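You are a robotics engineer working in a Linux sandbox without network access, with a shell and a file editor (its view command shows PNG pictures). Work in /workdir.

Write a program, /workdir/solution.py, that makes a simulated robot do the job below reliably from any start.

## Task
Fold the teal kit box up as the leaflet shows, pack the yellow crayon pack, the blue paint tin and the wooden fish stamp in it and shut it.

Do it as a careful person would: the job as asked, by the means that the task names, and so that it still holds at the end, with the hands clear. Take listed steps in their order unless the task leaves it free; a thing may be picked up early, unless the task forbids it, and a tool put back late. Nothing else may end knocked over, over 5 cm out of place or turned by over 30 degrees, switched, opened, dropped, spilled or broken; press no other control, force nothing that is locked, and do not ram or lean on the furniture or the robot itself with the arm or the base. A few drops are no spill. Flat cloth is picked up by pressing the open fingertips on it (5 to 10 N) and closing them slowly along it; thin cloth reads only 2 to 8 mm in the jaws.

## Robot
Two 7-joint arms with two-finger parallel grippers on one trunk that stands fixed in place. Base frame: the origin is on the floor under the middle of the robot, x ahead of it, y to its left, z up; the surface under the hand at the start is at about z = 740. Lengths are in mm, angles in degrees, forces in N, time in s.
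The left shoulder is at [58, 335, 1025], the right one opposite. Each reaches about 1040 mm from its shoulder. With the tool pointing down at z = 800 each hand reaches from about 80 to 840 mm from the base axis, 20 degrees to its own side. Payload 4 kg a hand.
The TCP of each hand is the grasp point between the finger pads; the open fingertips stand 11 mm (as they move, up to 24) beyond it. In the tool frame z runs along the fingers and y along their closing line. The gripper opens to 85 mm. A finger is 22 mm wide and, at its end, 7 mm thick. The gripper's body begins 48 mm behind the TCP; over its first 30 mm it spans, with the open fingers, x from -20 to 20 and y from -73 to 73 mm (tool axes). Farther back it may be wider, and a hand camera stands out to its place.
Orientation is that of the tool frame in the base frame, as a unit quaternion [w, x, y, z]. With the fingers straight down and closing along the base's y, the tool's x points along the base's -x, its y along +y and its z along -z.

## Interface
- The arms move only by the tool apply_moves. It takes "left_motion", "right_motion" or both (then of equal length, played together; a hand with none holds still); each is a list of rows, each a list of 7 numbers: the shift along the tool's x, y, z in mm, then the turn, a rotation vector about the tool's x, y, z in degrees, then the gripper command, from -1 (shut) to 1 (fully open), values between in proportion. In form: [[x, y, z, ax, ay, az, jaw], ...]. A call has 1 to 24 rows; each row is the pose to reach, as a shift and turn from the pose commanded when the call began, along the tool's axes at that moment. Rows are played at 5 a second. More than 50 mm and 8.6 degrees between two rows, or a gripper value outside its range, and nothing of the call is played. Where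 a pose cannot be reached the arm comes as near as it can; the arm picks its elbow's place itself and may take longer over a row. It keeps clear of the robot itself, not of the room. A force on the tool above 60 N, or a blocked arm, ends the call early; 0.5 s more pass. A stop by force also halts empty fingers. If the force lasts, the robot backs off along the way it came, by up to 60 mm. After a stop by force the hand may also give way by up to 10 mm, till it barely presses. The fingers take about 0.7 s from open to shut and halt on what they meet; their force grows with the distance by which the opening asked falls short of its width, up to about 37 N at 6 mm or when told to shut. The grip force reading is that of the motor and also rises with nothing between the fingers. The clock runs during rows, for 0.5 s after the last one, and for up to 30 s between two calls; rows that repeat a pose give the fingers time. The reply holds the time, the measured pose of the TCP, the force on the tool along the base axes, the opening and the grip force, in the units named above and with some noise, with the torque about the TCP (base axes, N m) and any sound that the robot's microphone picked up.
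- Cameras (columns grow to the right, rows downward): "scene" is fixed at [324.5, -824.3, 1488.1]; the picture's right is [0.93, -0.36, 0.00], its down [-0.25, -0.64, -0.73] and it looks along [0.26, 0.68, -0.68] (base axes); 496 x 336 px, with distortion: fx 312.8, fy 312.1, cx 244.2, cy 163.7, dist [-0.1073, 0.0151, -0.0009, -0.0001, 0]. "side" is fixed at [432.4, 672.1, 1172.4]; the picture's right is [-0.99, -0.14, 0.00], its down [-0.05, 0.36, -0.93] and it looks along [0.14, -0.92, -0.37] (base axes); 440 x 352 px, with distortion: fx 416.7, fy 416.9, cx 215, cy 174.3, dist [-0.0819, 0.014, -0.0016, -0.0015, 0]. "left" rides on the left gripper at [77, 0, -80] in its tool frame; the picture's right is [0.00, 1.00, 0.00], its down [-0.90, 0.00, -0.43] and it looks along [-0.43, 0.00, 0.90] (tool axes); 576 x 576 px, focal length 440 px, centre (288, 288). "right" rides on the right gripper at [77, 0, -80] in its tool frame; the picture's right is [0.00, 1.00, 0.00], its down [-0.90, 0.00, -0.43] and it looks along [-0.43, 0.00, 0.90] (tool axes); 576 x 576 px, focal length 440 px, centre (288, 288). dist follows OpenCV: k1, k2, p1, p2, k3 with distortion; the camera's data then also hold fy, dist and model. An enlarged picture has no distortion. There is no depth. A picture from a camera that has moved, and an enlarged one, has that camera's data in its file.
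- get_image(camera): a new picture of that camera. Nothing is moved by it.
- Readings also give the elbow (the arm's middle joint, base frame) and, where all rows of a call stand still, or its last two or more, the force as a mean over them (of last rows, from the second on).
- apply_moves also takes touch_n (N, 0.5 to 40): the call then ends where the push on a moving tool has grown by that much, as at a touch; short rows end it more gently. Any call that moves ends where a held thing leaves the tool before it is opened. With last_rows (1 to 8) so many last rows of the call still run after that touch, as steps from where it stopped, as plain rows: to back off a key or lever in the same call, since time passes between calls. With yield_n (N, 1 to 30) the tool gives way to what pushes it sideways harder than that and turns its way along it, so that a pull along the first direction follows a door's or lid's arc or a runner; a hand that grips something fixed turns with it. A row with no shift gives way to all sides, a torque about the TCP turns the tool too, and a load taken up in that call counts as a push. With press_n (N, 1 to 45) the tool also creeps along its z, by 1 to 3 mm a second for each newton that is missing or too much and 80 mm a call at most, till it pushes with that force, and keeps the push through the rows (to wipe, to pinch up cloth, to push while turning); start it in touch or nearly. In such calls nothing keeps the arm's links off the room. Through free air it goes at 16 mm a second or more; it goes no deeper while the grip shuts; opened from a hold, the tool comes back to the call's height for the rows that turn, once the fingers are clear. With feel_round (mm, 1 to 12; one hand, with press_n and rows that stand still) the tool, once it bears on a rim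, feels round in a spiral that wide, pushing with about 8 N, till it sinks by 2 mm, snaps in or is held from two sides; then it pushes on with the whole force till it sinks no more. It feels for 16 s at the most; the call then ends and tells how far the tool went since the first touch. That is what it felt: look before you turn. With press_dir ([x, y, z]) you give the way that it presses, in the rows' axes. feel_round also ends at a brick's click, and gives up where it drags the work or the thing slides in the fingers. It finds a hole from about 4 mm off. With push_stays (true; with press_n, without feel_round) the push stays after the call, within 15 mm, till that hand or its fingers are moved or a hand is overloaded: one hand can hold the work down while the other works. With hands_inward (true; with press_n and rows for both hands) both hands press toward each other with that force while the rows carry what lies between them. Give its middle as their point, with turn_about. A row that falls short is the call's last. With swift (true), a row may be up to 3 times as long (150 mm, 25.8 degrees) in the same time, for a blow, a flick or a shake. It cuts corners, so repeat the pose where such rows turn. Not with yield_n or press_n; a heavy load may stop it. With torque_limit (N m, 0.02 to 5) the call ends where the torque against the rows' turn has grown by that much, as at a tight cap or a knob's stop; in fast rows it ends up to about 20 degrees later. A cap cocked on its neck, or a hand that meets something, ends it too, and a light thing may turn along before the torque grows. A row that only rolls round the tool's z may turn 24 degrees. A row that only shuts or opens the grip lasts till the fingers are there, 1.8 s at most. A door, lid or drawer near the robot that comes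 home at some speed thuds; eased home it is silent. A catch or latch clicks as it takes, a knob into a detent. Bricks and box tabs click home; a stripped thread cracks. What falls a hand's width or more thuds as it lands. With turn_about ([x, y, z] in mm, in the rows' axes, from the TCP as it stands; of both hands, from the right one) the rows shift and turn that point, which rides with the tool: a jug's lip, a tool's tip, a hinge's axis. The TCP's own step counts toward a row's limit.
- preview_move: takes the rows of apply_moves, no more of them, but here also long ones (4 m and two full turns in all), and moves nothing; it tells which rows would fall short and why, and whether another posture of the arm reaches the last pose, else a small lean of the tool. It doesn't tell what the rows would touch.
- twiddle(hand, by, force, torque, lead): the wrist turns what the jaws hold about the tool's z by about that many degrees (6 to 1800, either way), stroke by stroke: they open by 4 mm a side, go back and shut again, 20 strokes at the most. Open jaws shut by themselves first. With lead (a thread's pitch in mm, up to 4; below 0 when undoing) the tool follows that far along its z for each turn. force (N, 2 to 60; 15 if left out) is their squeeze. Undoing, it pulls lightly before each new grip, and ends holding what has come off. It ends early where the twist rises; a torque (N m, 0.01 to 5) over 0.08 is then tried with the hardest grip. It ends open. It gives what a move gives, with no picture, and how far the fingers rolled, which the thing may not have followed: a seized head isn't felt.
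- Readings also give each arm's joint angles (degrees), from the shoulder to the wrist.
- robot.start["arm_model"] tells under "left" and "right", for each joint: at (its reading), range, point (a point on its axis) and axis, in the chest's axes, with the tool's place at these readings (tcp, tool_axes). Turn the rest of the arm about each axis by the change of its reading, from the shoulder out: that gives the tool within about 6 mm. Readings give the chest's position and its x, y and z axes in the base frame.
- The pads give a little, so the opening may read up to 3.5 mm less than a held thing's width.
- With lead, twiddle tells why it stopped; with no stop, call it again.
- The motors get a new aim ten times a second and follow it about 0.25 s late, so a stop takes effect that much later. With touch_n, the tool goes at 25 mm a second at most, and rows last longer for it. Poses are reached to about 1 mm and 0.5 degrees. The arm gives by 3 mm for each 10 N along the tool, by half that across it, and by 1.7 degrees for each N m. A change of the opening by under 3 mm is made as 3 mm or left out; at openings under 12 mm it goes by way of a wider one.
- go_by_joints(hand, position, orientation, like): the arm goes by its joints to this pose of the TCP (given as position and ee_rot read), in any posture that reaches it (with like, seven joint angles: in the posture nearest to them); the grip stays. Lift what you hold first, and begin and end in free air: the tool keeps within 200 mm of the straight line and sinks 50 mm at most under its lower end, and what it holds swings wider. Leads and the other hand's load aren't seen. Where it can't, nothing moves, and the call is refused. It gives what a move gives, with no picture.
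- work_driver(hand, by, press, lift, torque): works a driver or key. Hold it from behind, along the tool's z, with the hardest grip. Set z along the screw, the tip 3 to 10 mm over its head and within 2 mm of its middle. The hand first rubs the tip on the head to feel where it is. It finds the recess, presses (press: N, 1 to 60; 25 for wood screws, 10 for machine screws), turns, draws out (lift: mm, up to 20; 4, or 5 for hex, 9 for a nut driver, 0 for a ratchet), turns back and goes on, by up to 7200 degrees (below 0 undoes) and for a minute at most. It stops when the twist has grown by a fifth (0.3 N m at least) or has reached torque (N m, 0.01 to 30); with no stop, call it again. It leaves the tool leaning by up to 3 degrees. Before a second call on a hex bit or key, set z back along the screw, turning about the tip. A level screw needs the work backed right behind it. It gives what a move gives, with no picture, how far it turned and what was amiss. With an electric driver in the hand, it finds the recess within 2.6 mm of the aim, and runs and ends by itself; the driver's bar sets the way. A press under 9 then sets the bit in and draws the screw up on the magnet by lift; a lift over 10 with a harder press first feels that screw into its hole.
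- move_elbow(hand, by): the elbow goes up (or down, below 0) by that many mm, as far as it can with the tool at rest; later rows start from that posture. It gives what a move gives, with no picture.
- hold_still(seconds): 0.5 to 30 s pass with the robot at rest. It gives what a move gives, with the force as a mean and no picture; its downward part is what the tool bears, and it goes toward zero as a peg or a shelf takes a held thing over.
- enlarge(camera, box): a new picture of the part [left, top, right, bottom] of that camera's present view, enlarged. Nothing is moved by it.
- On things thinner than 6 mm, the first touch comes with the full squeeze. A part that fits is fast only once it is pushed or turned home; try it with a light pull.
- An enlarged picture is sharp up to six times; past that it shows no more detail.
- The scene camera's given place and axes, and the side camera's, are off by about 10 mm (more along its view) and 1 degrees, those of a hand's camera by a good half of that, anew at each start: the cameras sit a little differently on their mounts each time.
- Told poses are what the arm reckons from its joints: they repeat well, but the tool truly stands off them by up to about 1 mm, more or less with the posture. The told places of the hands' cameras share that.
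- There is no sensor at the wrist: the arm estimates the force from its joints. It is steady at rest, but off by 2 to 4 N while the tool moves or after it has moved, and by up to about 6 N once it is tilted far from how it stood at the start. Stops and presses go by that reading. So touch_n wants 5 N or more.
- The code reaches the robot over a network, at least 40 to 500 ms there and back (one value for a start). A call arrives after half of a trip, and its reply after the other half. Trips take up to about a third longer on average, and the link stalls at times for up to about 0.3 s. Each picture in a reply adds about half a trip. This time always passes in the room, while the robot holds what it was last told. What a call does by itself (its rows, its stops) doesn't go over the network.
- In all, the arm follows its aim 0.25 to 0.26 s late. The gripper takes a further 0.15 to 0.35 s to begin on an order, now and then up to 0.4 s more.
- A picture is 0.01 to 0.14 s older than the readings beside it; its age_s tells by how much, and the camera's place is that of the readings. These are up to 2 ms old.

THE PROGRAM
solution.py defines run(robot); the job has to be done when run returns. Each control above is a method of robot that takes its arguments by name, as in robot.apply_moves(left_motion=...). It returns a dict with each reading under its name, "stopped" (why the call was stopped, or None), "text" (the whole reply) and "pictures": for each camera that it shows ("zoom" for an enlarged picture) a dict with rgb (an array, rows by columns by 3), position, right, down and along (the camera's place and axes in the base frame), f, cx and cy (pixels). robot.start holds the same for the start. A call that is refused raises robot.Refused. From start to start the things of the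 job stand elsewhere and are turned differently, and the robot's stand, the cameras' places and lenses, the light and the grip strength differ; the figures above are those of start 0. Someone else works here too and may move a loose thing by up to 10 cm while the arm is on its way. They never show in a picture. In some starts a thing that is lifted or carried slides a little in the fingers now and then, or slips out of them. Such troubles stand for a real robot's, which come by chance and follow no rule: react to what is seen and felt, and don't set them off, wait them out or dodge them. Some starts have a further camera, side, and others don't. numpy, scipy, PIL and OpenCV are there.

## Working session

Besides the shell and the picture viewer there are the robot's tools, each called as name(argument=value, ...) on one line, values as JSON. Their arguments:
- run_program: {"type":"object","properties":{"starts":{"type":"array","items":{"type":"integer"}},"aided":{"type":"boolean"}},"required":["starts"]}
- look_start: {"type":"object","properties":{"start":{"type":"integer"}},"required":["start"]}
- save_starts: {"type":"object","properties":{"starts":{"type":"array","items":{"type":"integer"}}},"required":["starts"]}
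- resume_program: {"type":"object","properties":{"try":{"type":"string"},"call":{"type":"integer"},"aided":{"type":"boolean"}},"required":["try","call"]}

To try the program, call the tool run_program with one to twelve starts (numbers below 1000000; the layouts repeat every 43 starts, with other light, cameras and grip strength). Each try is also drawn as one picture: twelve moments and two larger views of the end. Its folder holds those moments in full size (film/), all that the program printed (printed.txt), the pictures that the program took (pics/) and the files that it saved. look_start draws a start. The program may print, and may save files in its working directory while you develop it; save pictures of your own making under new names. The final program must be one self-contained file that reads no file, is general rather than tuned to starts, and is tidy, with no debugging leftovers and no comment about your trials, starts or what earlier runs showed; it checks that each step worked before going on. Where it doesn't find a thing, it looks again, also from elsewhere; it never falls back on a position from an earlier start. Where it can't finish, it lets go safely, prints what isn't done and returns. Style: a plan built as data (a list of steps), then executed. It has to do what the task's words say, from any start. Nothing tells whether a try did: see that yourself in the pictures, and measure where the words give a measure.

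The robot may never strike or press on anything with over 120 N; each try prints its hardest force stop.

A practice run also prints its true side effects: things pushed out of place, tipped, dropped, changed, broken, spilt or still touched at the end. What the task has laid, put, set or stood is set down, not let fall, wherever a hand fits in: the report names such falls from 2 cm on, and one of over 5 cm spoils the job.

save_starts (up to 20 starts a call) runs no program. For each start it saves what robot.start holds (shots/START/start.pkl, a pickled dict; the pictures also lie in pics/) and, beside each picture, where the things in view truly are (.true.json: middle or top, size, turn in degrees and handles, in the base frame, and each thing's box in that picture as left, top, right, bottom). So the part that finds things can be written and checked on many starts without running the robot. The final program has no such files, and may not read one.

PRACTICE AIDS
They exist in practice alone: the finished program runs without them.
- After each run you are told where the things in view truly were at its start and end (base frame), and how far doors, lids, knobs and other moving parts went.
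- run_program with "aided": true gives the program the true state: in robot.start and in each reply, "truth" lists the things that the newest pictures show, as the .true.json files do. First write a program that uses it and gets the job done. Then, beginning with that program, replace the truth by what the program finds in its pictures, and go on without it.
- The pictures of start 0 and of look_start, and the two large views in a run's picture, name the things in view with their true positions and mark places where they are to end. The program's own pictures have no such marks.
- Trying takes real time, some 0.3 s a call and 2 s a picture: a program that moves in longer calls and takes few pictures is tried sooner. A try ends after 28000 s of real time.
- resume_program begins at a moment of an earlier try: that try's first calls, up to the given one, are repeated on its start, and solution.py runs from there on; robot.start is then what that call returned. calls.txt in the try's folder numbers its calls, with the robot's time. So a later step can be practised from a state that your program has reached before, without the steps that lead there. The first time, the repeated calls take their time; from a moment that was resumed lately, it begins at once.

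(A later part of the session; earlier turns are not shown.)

```bash
cd /workdir; ls -la --time-style=full-iso runs/043_start0 | head -12; sed -n '/== fold the near side/,/== slide/p' runs/043_start0/moves.txt | cut -c1-190; sed -n '/== raise the front wall #1/,/== roll the front wall in and lock its tabs #2/p' runs/043_start0/moves.txt | grep -v "press:\|pic " | cut -c1-190
```

```text
total 1548
drwxr-xr-x  4 agent agent    4096 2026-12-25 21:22:48.637215877 +0000 .
drwxr-xr-x 42 agent agent    4096 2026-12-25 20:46:26.997123859 +0000 ..
-rw-r--r--  1 agent agent   10962 1970-01-01 00:00:00.000000000 +0000 calls.txt
drwxr-xr-x  2 agent agent    4096 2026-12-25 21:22:48.597215875 +0000 film
-rw-r--r--  1 agent agent 1376371 1970-01-01 00:00:00.000000000 +0000 film.png
-rw-r--r--  1 agent agent   58626 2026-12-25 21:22:00.823421930 +0000 job.pkl
-rw-r--r--  1 agent agent   52705 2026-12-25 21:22:00.845213861 +0000 moves.txt
drwxr-xr-x  2 agent agent    4096 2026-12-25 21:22:00.382958295 +0000 pics
-rw-r--r--  1 agent agent    2746 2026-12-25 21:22:00.821213860 +0000 printed.txt
-rw-r--r--  1 agent agent   52172 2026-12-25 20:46:27.002645374 +0000 solution.py
== fold the near side up #1
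[10] 18 fold:711>hold:556>stand:577  r:[ -58.4 -296.6  210.3] F[ 1.4 -2.2  1.5] g85  box[-1.3  0.6] -0.1
[11] 20 fold:711>hold:557>press:543>descend:529  l:[24.6 19.2 90. ] F[-0.3  1.7  1.1] g0  box[-1.3  0.6] -0.1
[12] 24 fold:711>hold:557>press:543>descend:531  l:[24.3 19.5 13.3] F[-1.8  2.1  2.3] g0  box[-1.3  0.6] -0.1
[13] 26 fold:711>hold:557>press:544  l:[24.4 20.1 12.8] F[-2.3  1.4  2.2] g0  box[-1.3  0.6] -0.1
[14] 28 fold:711>hold:557>press:546  l:[25.7 19.8  5.3] F[-6.1  4.7 19. ] g0  box[-0.1 -0.2] -0.1
[15] 30 fold:711>hold:557>press:551  l:[25.7 19.8  5.2] F[-6.1  3.6 26.7] g0  box[-0.1 -0.2] -0.1
[16] 32 fold:711>hold:557>press:551  l:[25.8 19.8  5.3] F[-5.1  2.3 30.9] g0  box[-0.1 -0.2] -0.1
[17] 33 fold:711>hold:557>press:551  l:[25.8 19.8  5.3] F[-4.4  2.4 33.7] g0  box[-0.1 -0.2] -0.1
[18] 35 fold:711>hold:557>press:551  l:[25.8 19.8  5.3] F[-3.   1.6 34.5] g0  box[-0.1 -0.2] -0.1
[19] 35 fold:711>hold:558>view:582 pic right
   fit 1 share 0.95 [ 667.6 -201.5  -11.9] err[ 0.7 -0.4] 0.1 
[20] 39 fold:714>feel_table:536>descend:529  r:[-161.9   -0.    89. ] F[ 0.3 -1.1  1.2] g0  box[-0.1 -0.2] -0.1
[21] 44 fold:714>feel_table:536>descend:531  r:[-162.6   -0.8    8.2] F[ 0.3 -0.6  2.1] g0  box[-0.1 -0.2] -0.1
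[22] 46 fold:714>feel_table:537  r:[-161.2   -0.2   -0.3] F[-0.2 -1.2  6.9] g0  box[-0.1 -0.2] -0.1
[23] 49 fold:716  l:[26.2 20.   5.1] F[ 6.8 -3.7 30.9] g0 r:[-155.3   -0.6    0.1] F[-14.8  -2.3   8.4] g0  box[-0.1 -0.2] -0.1
[24] 53 fold:718  r:[-138.    -0.5   39.8] F[-15.5  -3.9  13.6] g0 nS=48 box[-0.1 -0.2] -0.1
[25] 55 fold:719  l:[26.3 20.1  5. ] F[-4.   1.1 33.6] g0 r:[-138.3    0.5   51.2] F[-0.8  0.   1.1] g0 nS=21 box[-0.1 -0.2] -0.1
[26] 57 fold:720  r:[-166.9   -0.5   49.1] F[ 1.4 -0.1  3.1] g0  box[-0.1 -0.2] -0.1
[27] 58 fold:721  r:[-164.7    0.1   48.7] F[ 0.3 -0.5 -0.1] g0  box[-0.1 -0.2] -0.1
[28] 60 fold:722  r:[-163.3    0.3    1.2] F[-0.2 -1.4  1.8] g0  box[-0.1 -0.2] -0.1
[29] 65 fold:723  r:[-68.5   0.1  23.7] F[-13.8  -5.4  21.4] g0 nBE=-26 nS=147 nFE=-26 box[0.9 0. ] -0.1
[30] 70 fold:724>wait:483  l:[26.2 20.2  5.2] F[-3.2  0.6 33.2] g0 r:[-64.9  -0.1  17.5] F[-4.4 -2.8 10. ] g0 nBE=-69 nS=158 nFE=-69 box[0.9 0. ] -0.1
[31] 75 fold:726  r:[-139.1    0.2   92.5] F[ 0.3 -1.3  1. ] g0 nBE=-37 nS=91 nFE=-37 box[0.9 0. ] -0.1
[32] 79 stands:730>look:588>clear:572  l:[ 22.1  33.4 170.9] F[-1.8  0.2 -0.1] g26 r:[-139.5    1.   165.7] F[-0.8 -1.6  0.2] g26  box[1.  4.2] -0.1
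[33] 83 stands:730>look:590>stand:577  l:[-59.9 295.3 210.3] F[-0.4 -0.3  1.9] g85 r:[ -0.   53.4 248.4] F[ 0.2 -2.2  1.6] g85  box[1.  4.2] -0.1
[34] 83 stands:730>look:591>view:582 pic right
[35] 83 stands:730>look:591>view:582 pic left
   fit 2 share 0.84 [ 669.5 -197.8  -11.9] err[ 0.6 -0.7] 0.1 nS=92
== slide the blank within reach #1
== raise the front wall #1
[157] 419 raise_front:767>hold:556>stand:577  l:[-60.2 295.9 209.9] F[-0.9  0.9  1. ] g85  box[-1.3  0.7] 0.1
   fit 1 share 0.67 [ 566.9 -193.7   -0.3] err[ 0.9 -0.7] -0.3 nS=78 fS=80 fBE=90 nBE=90 fFE=90 nFE=90
[166] 438 raise_front:770>feel_table:536>descend:529  l:[ -0.1 201.8  92.7] F[-1.   0.9  0.6] g30  box[-1.3  0.7] 0.1
[167] 442 raise_front:770>feel_table:536>descend:531  l:[ -0.  200.6  11.1] F[-1.4 -0.2  1. ] g30  box[-1.3  0.7] 0.1
[168] 444 raise_front:770>feel_table:537  l:[  0.1 200.6   3.3] F[-3.5 -0.2  7.1] g30  box[-1.3  0.7] 0.1
[169] 447 raise_front:771  l:[  0.8 188.3   5.8] F[-4.3  4.4  4.7] g30  box[-1.3  0.7] 0.1
[170] 453 raise_front:772  l:[-0.3 64.1 97.2] F[-1.4  0.9  1.3] g30  box[-1.3  0.7] 0.1
[171] 454 raise_front:772  l:[-0.5 63.9 97.3] F[-1.7  1.2  1.1] g30  box[-1.3  0.7] 0.1
[172] 456 raise_front:774  l:[ -0.6  60.8 130.1] F[-1.8 -0.5 -0.4] g30  box[-1.3  0.7] 0.1
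[173] 459 raise_front:775  l:[ -0.3 149.5 129.2] F[-3.6  1.3  1.7] g30  box[-1.3  0.7] 0.1
[174] 464 front_raised:779>look:588>clear:572  l:[ -1.  153.  168.7] F[-1.4 -0.   0.9] g40 r:[  0.2 -54.9 169.7] F[ 1.  -1.7  1.4] g26  box[-1.3 -2.3] 0.1
[175] 467 front_raised:779>look:590>stand:577  l:[-61.3 295.  209.8] F[-0.7 -0.7 -0.8] g85 r:[  0.8  53.4 249.8] F[-1.4 -2.8  0.3] g85  box[-1.3 -2.3] 0.1
   fit 2 share 0.83 [ 567.4 -197.    -0.1] err[ 1.4 -1. ] -0.1 nS=86 fS=81 fBE=90 nBE=90 fFE=90 nFE=90 h0=-0 h1=1
== raise the front wall #2
[178] 470 raise_front:767>hold:556>stand:577  l:[-59.2 295.5 210.2] F[-2.5  0.3 -0.9] g85  box[-1.4  1. ] 0.1
   fit 1 share 0.70 [ 566.2 -196.8   -0.3] err[ 0.2 -0.8] -0.3 nS=79 fS=80 fBE=90 nBE=90 fFE=90 nFE=90 h0=2 h1=-2
[186] 488 raise_front:770>feel_table:536>descend:529  l:[ -0.4 202.   92. ] F[-2.1  0.5  1.2] g30  box[-1.4  1. ] 0.1
[187] 492 raise_front:770>feel_table:536>descend:531  l:[ -0.2 201.1  10.9] F[-2.1  0.2  0.2] g30  box[-1.4  0. ] 0.1
[188] 494 raise_front:770>feel_table:537  l:[  0.4 201.1   3.2] F[-2.7  2.4  5.4] g30  box[-1.4  0. ] 0.1
[189] 496 raise_front:771  l:[ -0.1 192.    3.6] F[-3.9 10.4  2.9] g31  box[-1.4  0. ] 0.1
[190] 502 raise_front:772  l:[ 0.7 64.9 97.2] F[-0.9  1.7  1. ] g30 h1=6 h2=-2 box[-1.4  0. ] 0.1
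[191] 504 raise_front:772  l:[ 0.4 64.7 97.3] F[-0.7  1.7  1.2] g30  box[-1.4  0. ] 0.1
[192] 506 raise_front:774  l:[  0.3  61.4 129.9] F[-0.8 -1.4  1.5] g30  box[-1.4  0. ] 0.1
[193] 508 raise_front:775  l:[  0.  151.  128.9] F[-1.3  1.4  0.7] g30  box[-1.4  0. ] 0.1
[194] 513 front_raised:779>look:588>clear:572  l:[ -0.5 155.1 167.8] F[0.4 1.1 0.4] g40 r:[  0.8 -55.5 169.9] F[ 1.4 -1.4  1.3] g26  box[-0.4 -4. ] 0.1
[195] 517 front_raised:779>look:590>stand:577  l:[-60.9 295.  210.4] F[-0.3 -0.3  0.3] g85 r:[  0.6  53.2 249. ] F[ 0.1 -1.7  1.8] g85  box[-0.4 -4. ] 0.1
   fit 2 share 0.82 [ 567.8 -201.8   -0.1] err[ 0.8 -0.8] -0.1 nS=86 fS=81 fBE=90 nBE=90 fFE=90 nFE=90 h0=0 h1=6
== raise the front wall #3
[198] 520 raise_front:767>hold:556>stand:577  l:[-59.5 296.  209.2] F[-0.7  0.9  0.7] g85  box[-0.8  0.8] 0.1
   fit 1 share 0.68 [ 567.4 -201.3   -0.2] err[ 0.4 -0.3] -0.2 nS=81 fS=81 fBE=90 nBE=90 fFE=90 nFE=90 h0=1 h1=4
[206] 537 raise_front:770>feel_table:536>descend:529  l:[ -1.2 201.5  93.6] F[-1.3  1.5  2.1] g30  box[-0.8  0.8] 0.1
[207] 542 raise_front:770>feel_table:536>descend:531  l:[ -0.3 201.1  10.2] F[-1.3 -0.1 -0.1] g30  box[-0.8  0.8] 0.1
[208] 544 raise_front:770>feel_table:537  l:[ -0.  201.    3.4] F[-2.8  1.6  6.6] g30  box[-0.8  0.8] 0.1
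[209] 546 raise_front:771  l:[ -0.1 192.4   3.2] F[-4.2  9.3  5.2] g31  box[-0.8  0.8] 0.1
[210] 552 raise_front:772  l:[-0.3 64.2 97. ] F[-0.3  2.2  4.9] g30 h0=84 h1=30 h2=9 box[-0.8  0.8] 0.1
[211] 554 raise_front:772  l:[ 0.1 64.4 97. ] F[-0.4  2.1  4.5] g30  box[-0.8  0.8] 0.1
[212] 557 raise_front:774  l:[  0.6  61.  128. ] F[-0.5  0.7  0.5] g30 h0=44 h1=15 h2=1 box[-0.8  0.8] 0.1
[213] 558 raise_front:775  l:[  0.3 150.9 129.3] F[-1.5  0.6  1.9] g30  box[-0.8  0.8] 0.1
[214] 563 front_raised:779>look:588>clear:572  l:[  1.2 154.4 167.8] F[-0.7  0.5 -1.2] g40 r:[ -0.3 -54.8 169. ] F[ 1.1 -2.3  1.6] g26  box[-0.8 -2.2] 0.1
[215] 567 front_raised:779>look:590>stand:577  l:[-59.1 295.  209.6] F[-2.4 -0.5 -0.1] g85 r:[ -0.4  53.6 249. ] F[ 0.4 -1.9  2.4] g85  box[-0.8 -2.2] 0.1
   fit 2 share 0.66 [ 568.  -204.9   -0.1] err[ 1.  -0.9] -0.1 nS=86 fS=81 fBE=90 nBE=90 fFE=90 nFE=90 h0=44 h1=15
== roll the front wall in and lock its tabs #1
[218] 570 roll_front:795>hold:556>stand:577  l:[-59.8 295.6 210.3] F[-1.7 -0.2 -0.1] g85  box[-1.   0.9] 0.1
   fit 1 share 0.62 [ 576.6 -208.7   -0.1] err[ 9.6 -4.7] -0.1 nS=79 fS=91 fBE=90 nBE=90 fFE=90 nFE=90 h0=53 h1=-3
[226] 590 rolled:828>look:588>clear:572  r:[  0.4 -54.4 169.7] F[ 0.9 -0.8  0.4] g26 h0=42 box[ 0.  -2.1] 0.1
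[227] 593 rolled:828>look:590>stand:577  l:[-59.8 295.5 210.3] F[-3.2  0.2 -0.7] g85 r:[  0.5  53.5 248.3] F[-0.4 -1.   2.2] g85  box[ 0.  -2.1] 0.1
   fit 2 share 0.68 [ 568.6 -208.4   -0.1] err[ 0.6 -1.4] -0.1 nS=86 fS=81 fBE=90 nBE=90 fFE=90 nFE=90 h0=33 h1=20 h2=0
== roll the front wall in and lock its tabs #2
```

```bash
cd /workdir; sed -n '/== roll the front wall in and lock its tabs #3/,/== fold the flap up #2/p' runs/043_start0/moves.txt | grep -v "press:\|pic \|stand:\|descend" | cut -c1-190 | sed 's/fBE=90 nBE=90 fFE=90 nFE=90//; s/h0=90 h1=82 h2=98//'
```

```text
== roll the front wall in and lock its tabs #3
   fit 1 share 0.28 [ 572.5 -215.4    3. ] err[ 4.3 -4.6] 3.0 nS=86 fS=81  h0=33 h1=20 h2=0
[251] 647 roll_front:796>square_sides:787  l:[102.3  60.5  41.1] F[ 4.8 -2.1  1.5] g0 fS=92 box[-0.8  0.8] -0.0
[252] 649 roll_front:796>square_sides:788  l:[125.7  59.9  40.6] F[-2.  -0.2 -0.3] g0 fS=89 box[-0.8  0.8] -0.0
[253] 652 roll_front:796>square_sides:789  l:[126.4  59.4 151.3] F[1.2 1.  1.5] g0  box[-0.8  0.8] -0.0
[256] 664 roll_front:796>square_sides:787  l:[-102.1   59.8   40.4] F[-8.5  2.7  1.2] g0 nS=92 box[0.2 0.8] -0.0
[257] 666 roll_front:796>square_sides:788  l:[-125.8   59.8   40.9] F[-0.9  0.   1.1] g0  box[0.2 0.8] -0.0
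[258] 667 roll_front:796>square_sides:789  l:[-126.1   60.   150.8] F[-2.8 -0.7  0.8] g0  box[0.2 0.8] -0.0
[259] 670 roll_front:807  l:[ -0.8 217.6  59.3] F[-1.9  1.7  0.4] g42  box[0.2 0.8] -0.0
[260] 673 roll_front:808  l:[ -0.4 125.9  92.6] F[0.  2.3 1.5] g42 h0=81 h1=20 h2=3 box[0.2 0.8] -0.0
[261] 678 roll_front:809  l:[ 0.3 78.8 49.6] F[-2.1  4.   6.7] g42 h0=90 h1=70 h2=21 box[0.2 0.8] -0.0
[262] 682 roll_front:810  l:[-0.7 94.1 11.5] F[ 0.1 -2.1  2.9] g42 nFE=92 h1=98 h2=59 fFE=92 box[0.2 0.8] -0.0
[263] 684 roll_front:813  l:[-0.9 88.5 11.6] F[-4.9  9.1  5.1] g22 h1=86 h2=78 fFE=90 box[0.2 0.8] -0.0
[264] 686 roll_front:815  l:[ 3.  94.3 11.8] F[-1.3 12.   5.4] g14 nFE=90 h1=74 h2=106 box[ 2.2 -1.2] -1.0
[265] 688 roll_front:815  l:[ 2.5 90.9 10.7] F[ 4.  -0.9  4.9] g14  box[ 2.2 -1.2] -1.0
[266] 690 roll_front:815  l:[ 1.8 94.5 10.1] F[-1.   7.6  3.2] g14 h1=81 h2=99 box[ 2.2 -0.2] -1.0 TEXT['heard: click, click']
[267] 693 roll_front:818  l:[ 2.  92.9  9.7] F[0.1 2.3 1.1] g10  box[ 2.2 -0.2] -1.0
[268] 695 roll_front:819>grip:479  l:[-0.3 91.5 10.8] F[0.6 0.9 1.2] g30  box[ 2.2 -0.2] -1.0
[269] 696 roll_front:820  l:[ -0.2  91.2 100.2] F[-0.7 -0.5 -0.9] g30  box[ 2.2 -0.2] -1.0
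[270] 701 rolled:828>look:588>clear:572  l:[  0.6  91.4 167.5] F[-1.7  0.4  1.1] g40 r:[  1.9 -55.1 170.4] F[2.4 1.5 1.9] g26  box[ 2.2 -3.2] -1.0
   fit 2 share 0.86 [ 572.  -216.    -0.5] err[ 1. -1.] 0.5 nS=90 fS=90  
== slide the lid within reach #1
[278] 716 slide:663>grip:479  r:[-93.1 -34.9  26.4] F[-0.5 -0.8  1.3] g3  box[-2.  1.] -0.5
[279] 720 slide:664  r:[-100.5   80.4   26.2] F[ 1.8 -0.2  3.4] g3  box[-10.  116.9] 0.5
[280] 722 slide:666>grip:479  r:[-92.9 -35.   27. ] F[ 1.  -1.5  3. ] g30  box[-2.  1.] 0.0
[281] 726 slid:675>look:588>clear:572  r:[-91.3 -35.7 168.4] F[ 1.  -2.3  0.9] g40  box[-2.  1.] 0.0
   fit 2 share 0.90 [ 564.7 -100.     0.1] err[ 1.7 -1. ] 0.1 nS=90 fS=90  
== fold the far wing up #1
   fit 1 share 0.83 [ 565.  -100.3    0.2] err[ 1.  -0.3] 0.2 nS=90 fS=90  
[297] 762 fold:714>feel_table:537  r:[ 149.7 -244.5   -0.2] F[-0.1  0.2  3.5] g0  box[-0.7 -0. ] -0.1
[298] 765 fold:716  l:[  -9.  -226.1    3.7] F[-9.   5.8 26.8] g0 r:[ 141.7 -244.9    2.7] F[14.7 -0.2 -0.2] g0 fW=3 box[-0.7 -0. ] -0.1
[299] 769 fold:718  r:[ 120.4 -245.9   30.4] F[-0.5 -1.5  1. ] g0 fW=0 box[-0.7 -0. ] -0.1
[300] 771 fold:719  l:[  -8.9 -226.3    3.8] F[-2.4  2.3 24.5] g0 r:[ 130.  -246.1   45.3] F[ 0.5 -1.5  2.1] g0  box[-0.7 -0. ] -0.1
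[301] 773 fold:720  r:[ 153.5 -245.5   48.8] F[ 0.4 -0.1  1. ] g0  box[-0.7 -0. ] -0.1
[302] 774 fold:721  r:[ 152.  -245.6   50.1] F[-0.7 -0.9  0.4] g0  box[-0.7 -0. ] -0.1
[303] 776 fold:722  r:[ 151.4 -246.6    2.3] F[-0.2 -0.8  0.8] g0  box[-0.7 -0. ] -0.1
[304] 781 fold:723  r:[  70.2 -246.5   19.5] F[ 1.4 -2.9  2.5] g0  box[-0.7 -1. ] -0.1
[305] 786 fold:724>wait:483  l:[ -10.7 -226.6    3.7] F[-4.5  2.4 24.6] g0 r:[  70.2 -246.3   19.7] F[ 1.2 -2.8  2.4] g0  box[-0.7 -1. ] -0.1
[306] 790 fold:726  r:[ 130.7 -245.1   85.9] F[ 0.3 -1.2  1.7] g0  box[-0.7 -1. ] -0.1
[307] 795 stands:730>look:588>clear:572  l:[ -11.8 -213.4  170.9] F[-1.6  1.9 -0.3] g26 r:[ 130.5 -245.3  165.6] F[ 1.3 -1.3  1.4] g26  box[-0.7  3. ] -0.1
   fit 2 share 0.89 [565.5 -98.1  -0.3] err[ 1.6 -1.1] -0.3 nS=90 fS=90   fW=-1
== fold the far wing up #2
   fit 1 share 0.82 [565.8 -97.9  -0.3] err[ 1.8 -0.9] -0.3 nS=90 fS=90   fW=-1
[323] 834 fold:714>feel_table:537  r:[ 150.7 -244.2   -0.3] F[-1.3 -1.2  6.3] g0  box[-1.6  1.1] 0.3
[324] 837 fold:716  l:[  -9.8 -226.6    3.7] F[-7.5  5.3 26.5] g0 r:[ 141.2 -243.7    1.5] F[14.   0.1  0.7] g0 fW=2 box[-1.6  1.1] 0.3
[325] 842 fold:718  r:[ 120.9 -244.6   30.6] F[0.  0.  1.8] g0 fW=6 box[-1.5  0.1] 0.3
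[326] 844 fold:719  l:[  -9.7 -226.8    3.8] F[-2.   2.7 24.8] g0 r:[ 129.9 -244.5   44.8] F[-0.3 -1.   1.5] g0  box[-1.5  0.1] 0.3
[327] 845 fold:720  r:[ 154.4 -245.2   48.8] F[0.9 0.3 1.9] g0  box[-1.5  0.1] 0.3
[328] 846 fold:721  r:[ 152.3 -245.4   49.6] F[0.9 0.1 1.6] g0  box[-1.5  0.1] 0.3
[329] 848 fold:722  r:[ 151.7 -245.2    1.6] F[-2.  -1.3 -0.4] g0  box[-1.5  0.1] 0.3
[330] 854 fold:723  r:[  72.3 -244.7   23.7] F[ 2.  -0.5  5.3] g0 fW=137 box[-1.5  0.1] -0.7
[331] 858 fold:724>wait:483  l:[ -11.7 -227.     3.6] F[-3.7  3.8 25.5] g0 r:[  71.8 -244.7   22.7] F[ 1.3 -0.7  4.8] g0 fW=139 box[-1.5  0.1] -0.7
[332] 863 fold:726  r:[ 130.2 -244.8   85.2] F[ 0.9 -1.   0.8] g0 fW=81 box[-1.5  0.1] -0.7
[333] 867 stands:730>look:588>clear:572  l:[ -12.7 -214.7  170.6] F[-1.6  2.1  1.3] g26 r:[ 130.1 -245.6  165.2] F[ 1.8 -1.1  2.2] g26  box[-1.6  3.1] -0.7
   fit 2 share 0.90 [565.6 -95.6  -0.7] err[ 1.6 -0.5] 0.3 nS=90 fS=90   fW=83
== fold the near wing up #1
   fit 1 share 0.74 [565.9 -95.6  -0.7] err[ 1.9 -0.6] 0.3 nS=90 fS=90   fW=82
[349] 907 fold:714>feel_table:537  r:[-148.9 -245.    -2. ] F[-0.3 -3.5  1.1] g0  box[-1.6  0.5] -0.3
[350] 910 fold:716  l:[  11.6 -225.4    3.8] F[ 3.7 -3.1 24. ] g0 r:[-142.3 -245.1   -0.5] F[-15.4  -1.6   6.5] g0  box[-0.6  1.6] 0.7
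[351] 914 fold:718  r:[-125.1 -244.7   33.1] F[-12.8  -1.5   7.3] g0 nW=50 box[0.4 1.6] 0.7
[352] 916 fold:719  l:[  13.3 -224.5    3.7] F[-1.5  1.7 25.6] g0 r:[-129.3 -244.7   45.6] F[ 0.3 -0.2  0.6] g0 nW=23 box[0.4 1.6] 0.7
[353] 917 fold:720  r:[-153.3 -244.5   49.4] F[-0.4 -1.1  0.9] g0  box[0.4 1.6] 0.7
[354] 918 fold:721  r:[-151.5 -245.4   49. ] F[-0.5 -2.3  2. ] g0  box[0.4 1.6] 0.7
[355] 921 fold:722  r:[-150.2 -244.1    1.9] F[ 2.  -1.6  0.6] g0  box[0.4 1.6] 0.7
[356] 926 fold:723  r:[ -68.7 -244.5   22.3] F[-0.1 -0.3  5.5] g0 nW=144 box[0.4 1.6] 0.7
[357] 930 fold:724>wait:483  l:[  13.3 -224.7    3.7] F[-1.2  1.3 25.4] g0 r:[ -68.5 -244.5   22.1] F[ 0.4 -0.1  5.2] g0  box[0.4 1.6] 0.7
[358] 935 fold:726  r:[-130.5 -244.7   86.2] F[-0.1 -1.   0.1] g0 nW=84 box[0.4 1.6] 0.7
[359] 939 stands:730>look:588>clear:572  l:[  11.7 -212.2  169.3] F[-1.9  1.2 -1.3] g26 r:[-130.4 -244.9  166.4] F[-1.   0.6  1.2] g26  box[-0.7  5.6] 0.7
   fit 2 share 0.87 [566.9 -91.2  -0.1] err[ 1.9 -1.2] -0.1 nS=90 fS=90   fW=82 nW=85
== fold the flap up #1
   fit 1 share 0.61 [567.  -90.9   0.9] err[1.  0.1] 0.9 nS=90 fS=90   fW=88 nW=259
[375] 978 fold:714>feel_table:537  r:[  -0.1 -370.3    3.1] F[-0.9 -0.5  7.7] g30  box[-0.9  0.2] 0.1
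[376] 981 fold:716  l:[  10.7 -226.9    3.7] F[-5.9 10.3 27.9] g0 r:[   0.2 -360.6    3.9] F[  1.5 -10.9   2.5] g32  box[-0.9  0.2] 0.1
[377] 985 fold:718  r:[   0.3 -345.9   36.2] F[ 0.4 -9.7  5.7] g32 FL=47 box[-0.9  0.2] 0.1
[378] 987 fold:719  l:[  10.8 -227.     3.8] F[-3.   1.3 25.5] g0 r:[   0.7 -349.2   47.6] F[ 0.8 -1.5  1.1] g30 FL=20 box[-0.9  0.2] 0.1
[379] 989 fold:720  r:[   0.6 -373.2   53.5] F[-0.5  0.3  1. ] g30  box[-0.9  0.2] 0.1
[380] 991 fold:721  r:[  -0.  -392.5   47.8] F[ 1.  -0.5  0.4] g0  box[-0.9  0.2] 0.1
[381] 993 fold:722  r:[   0.4 -391.5    0.8] F[ 3.4 -0.3  2.4] g0  box[-0.9  0.2] 0.1
[382] 998 fold:723  r:[   0.7 -309.7   16.6] F[ 0.3 -3.2  4.8] g0 FL=150 box[-0.9  1.2] 0.1
[383] 1003 fold:724>wait:483  l:[  11.  -226.8    3.8] F[-2.8  1.7 25.7] g0 r:[   0.8 -309.5   16.2] F[ 0.9 -2.5  4.3] g0  box[-0.9  1.2] 0.1
[384] 1008 fold:726  r:[   0.3 -371.9   82.7] F[ 0.4 -1.6  2.6] g0 FL=88 box[-0.9  1.2] 0.1
[385] 1012 stands:730>look:588>clear:572  l:[   9.  -213.9  169.6] F[-0.9  2.2  0.4] g26 r:[  -0.2 -378.4  166.7] F[ 0.6 -1.1  0.9] g26  box[-0.9  4.2] 0.1
   fit 2 share 0.84 [567.3 -87.4   0. ] err[ 1.3 -0.4] 0.0 nS=90 fS=90   fW=83 nW=85 FL=20
== fold the flap up #2
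```

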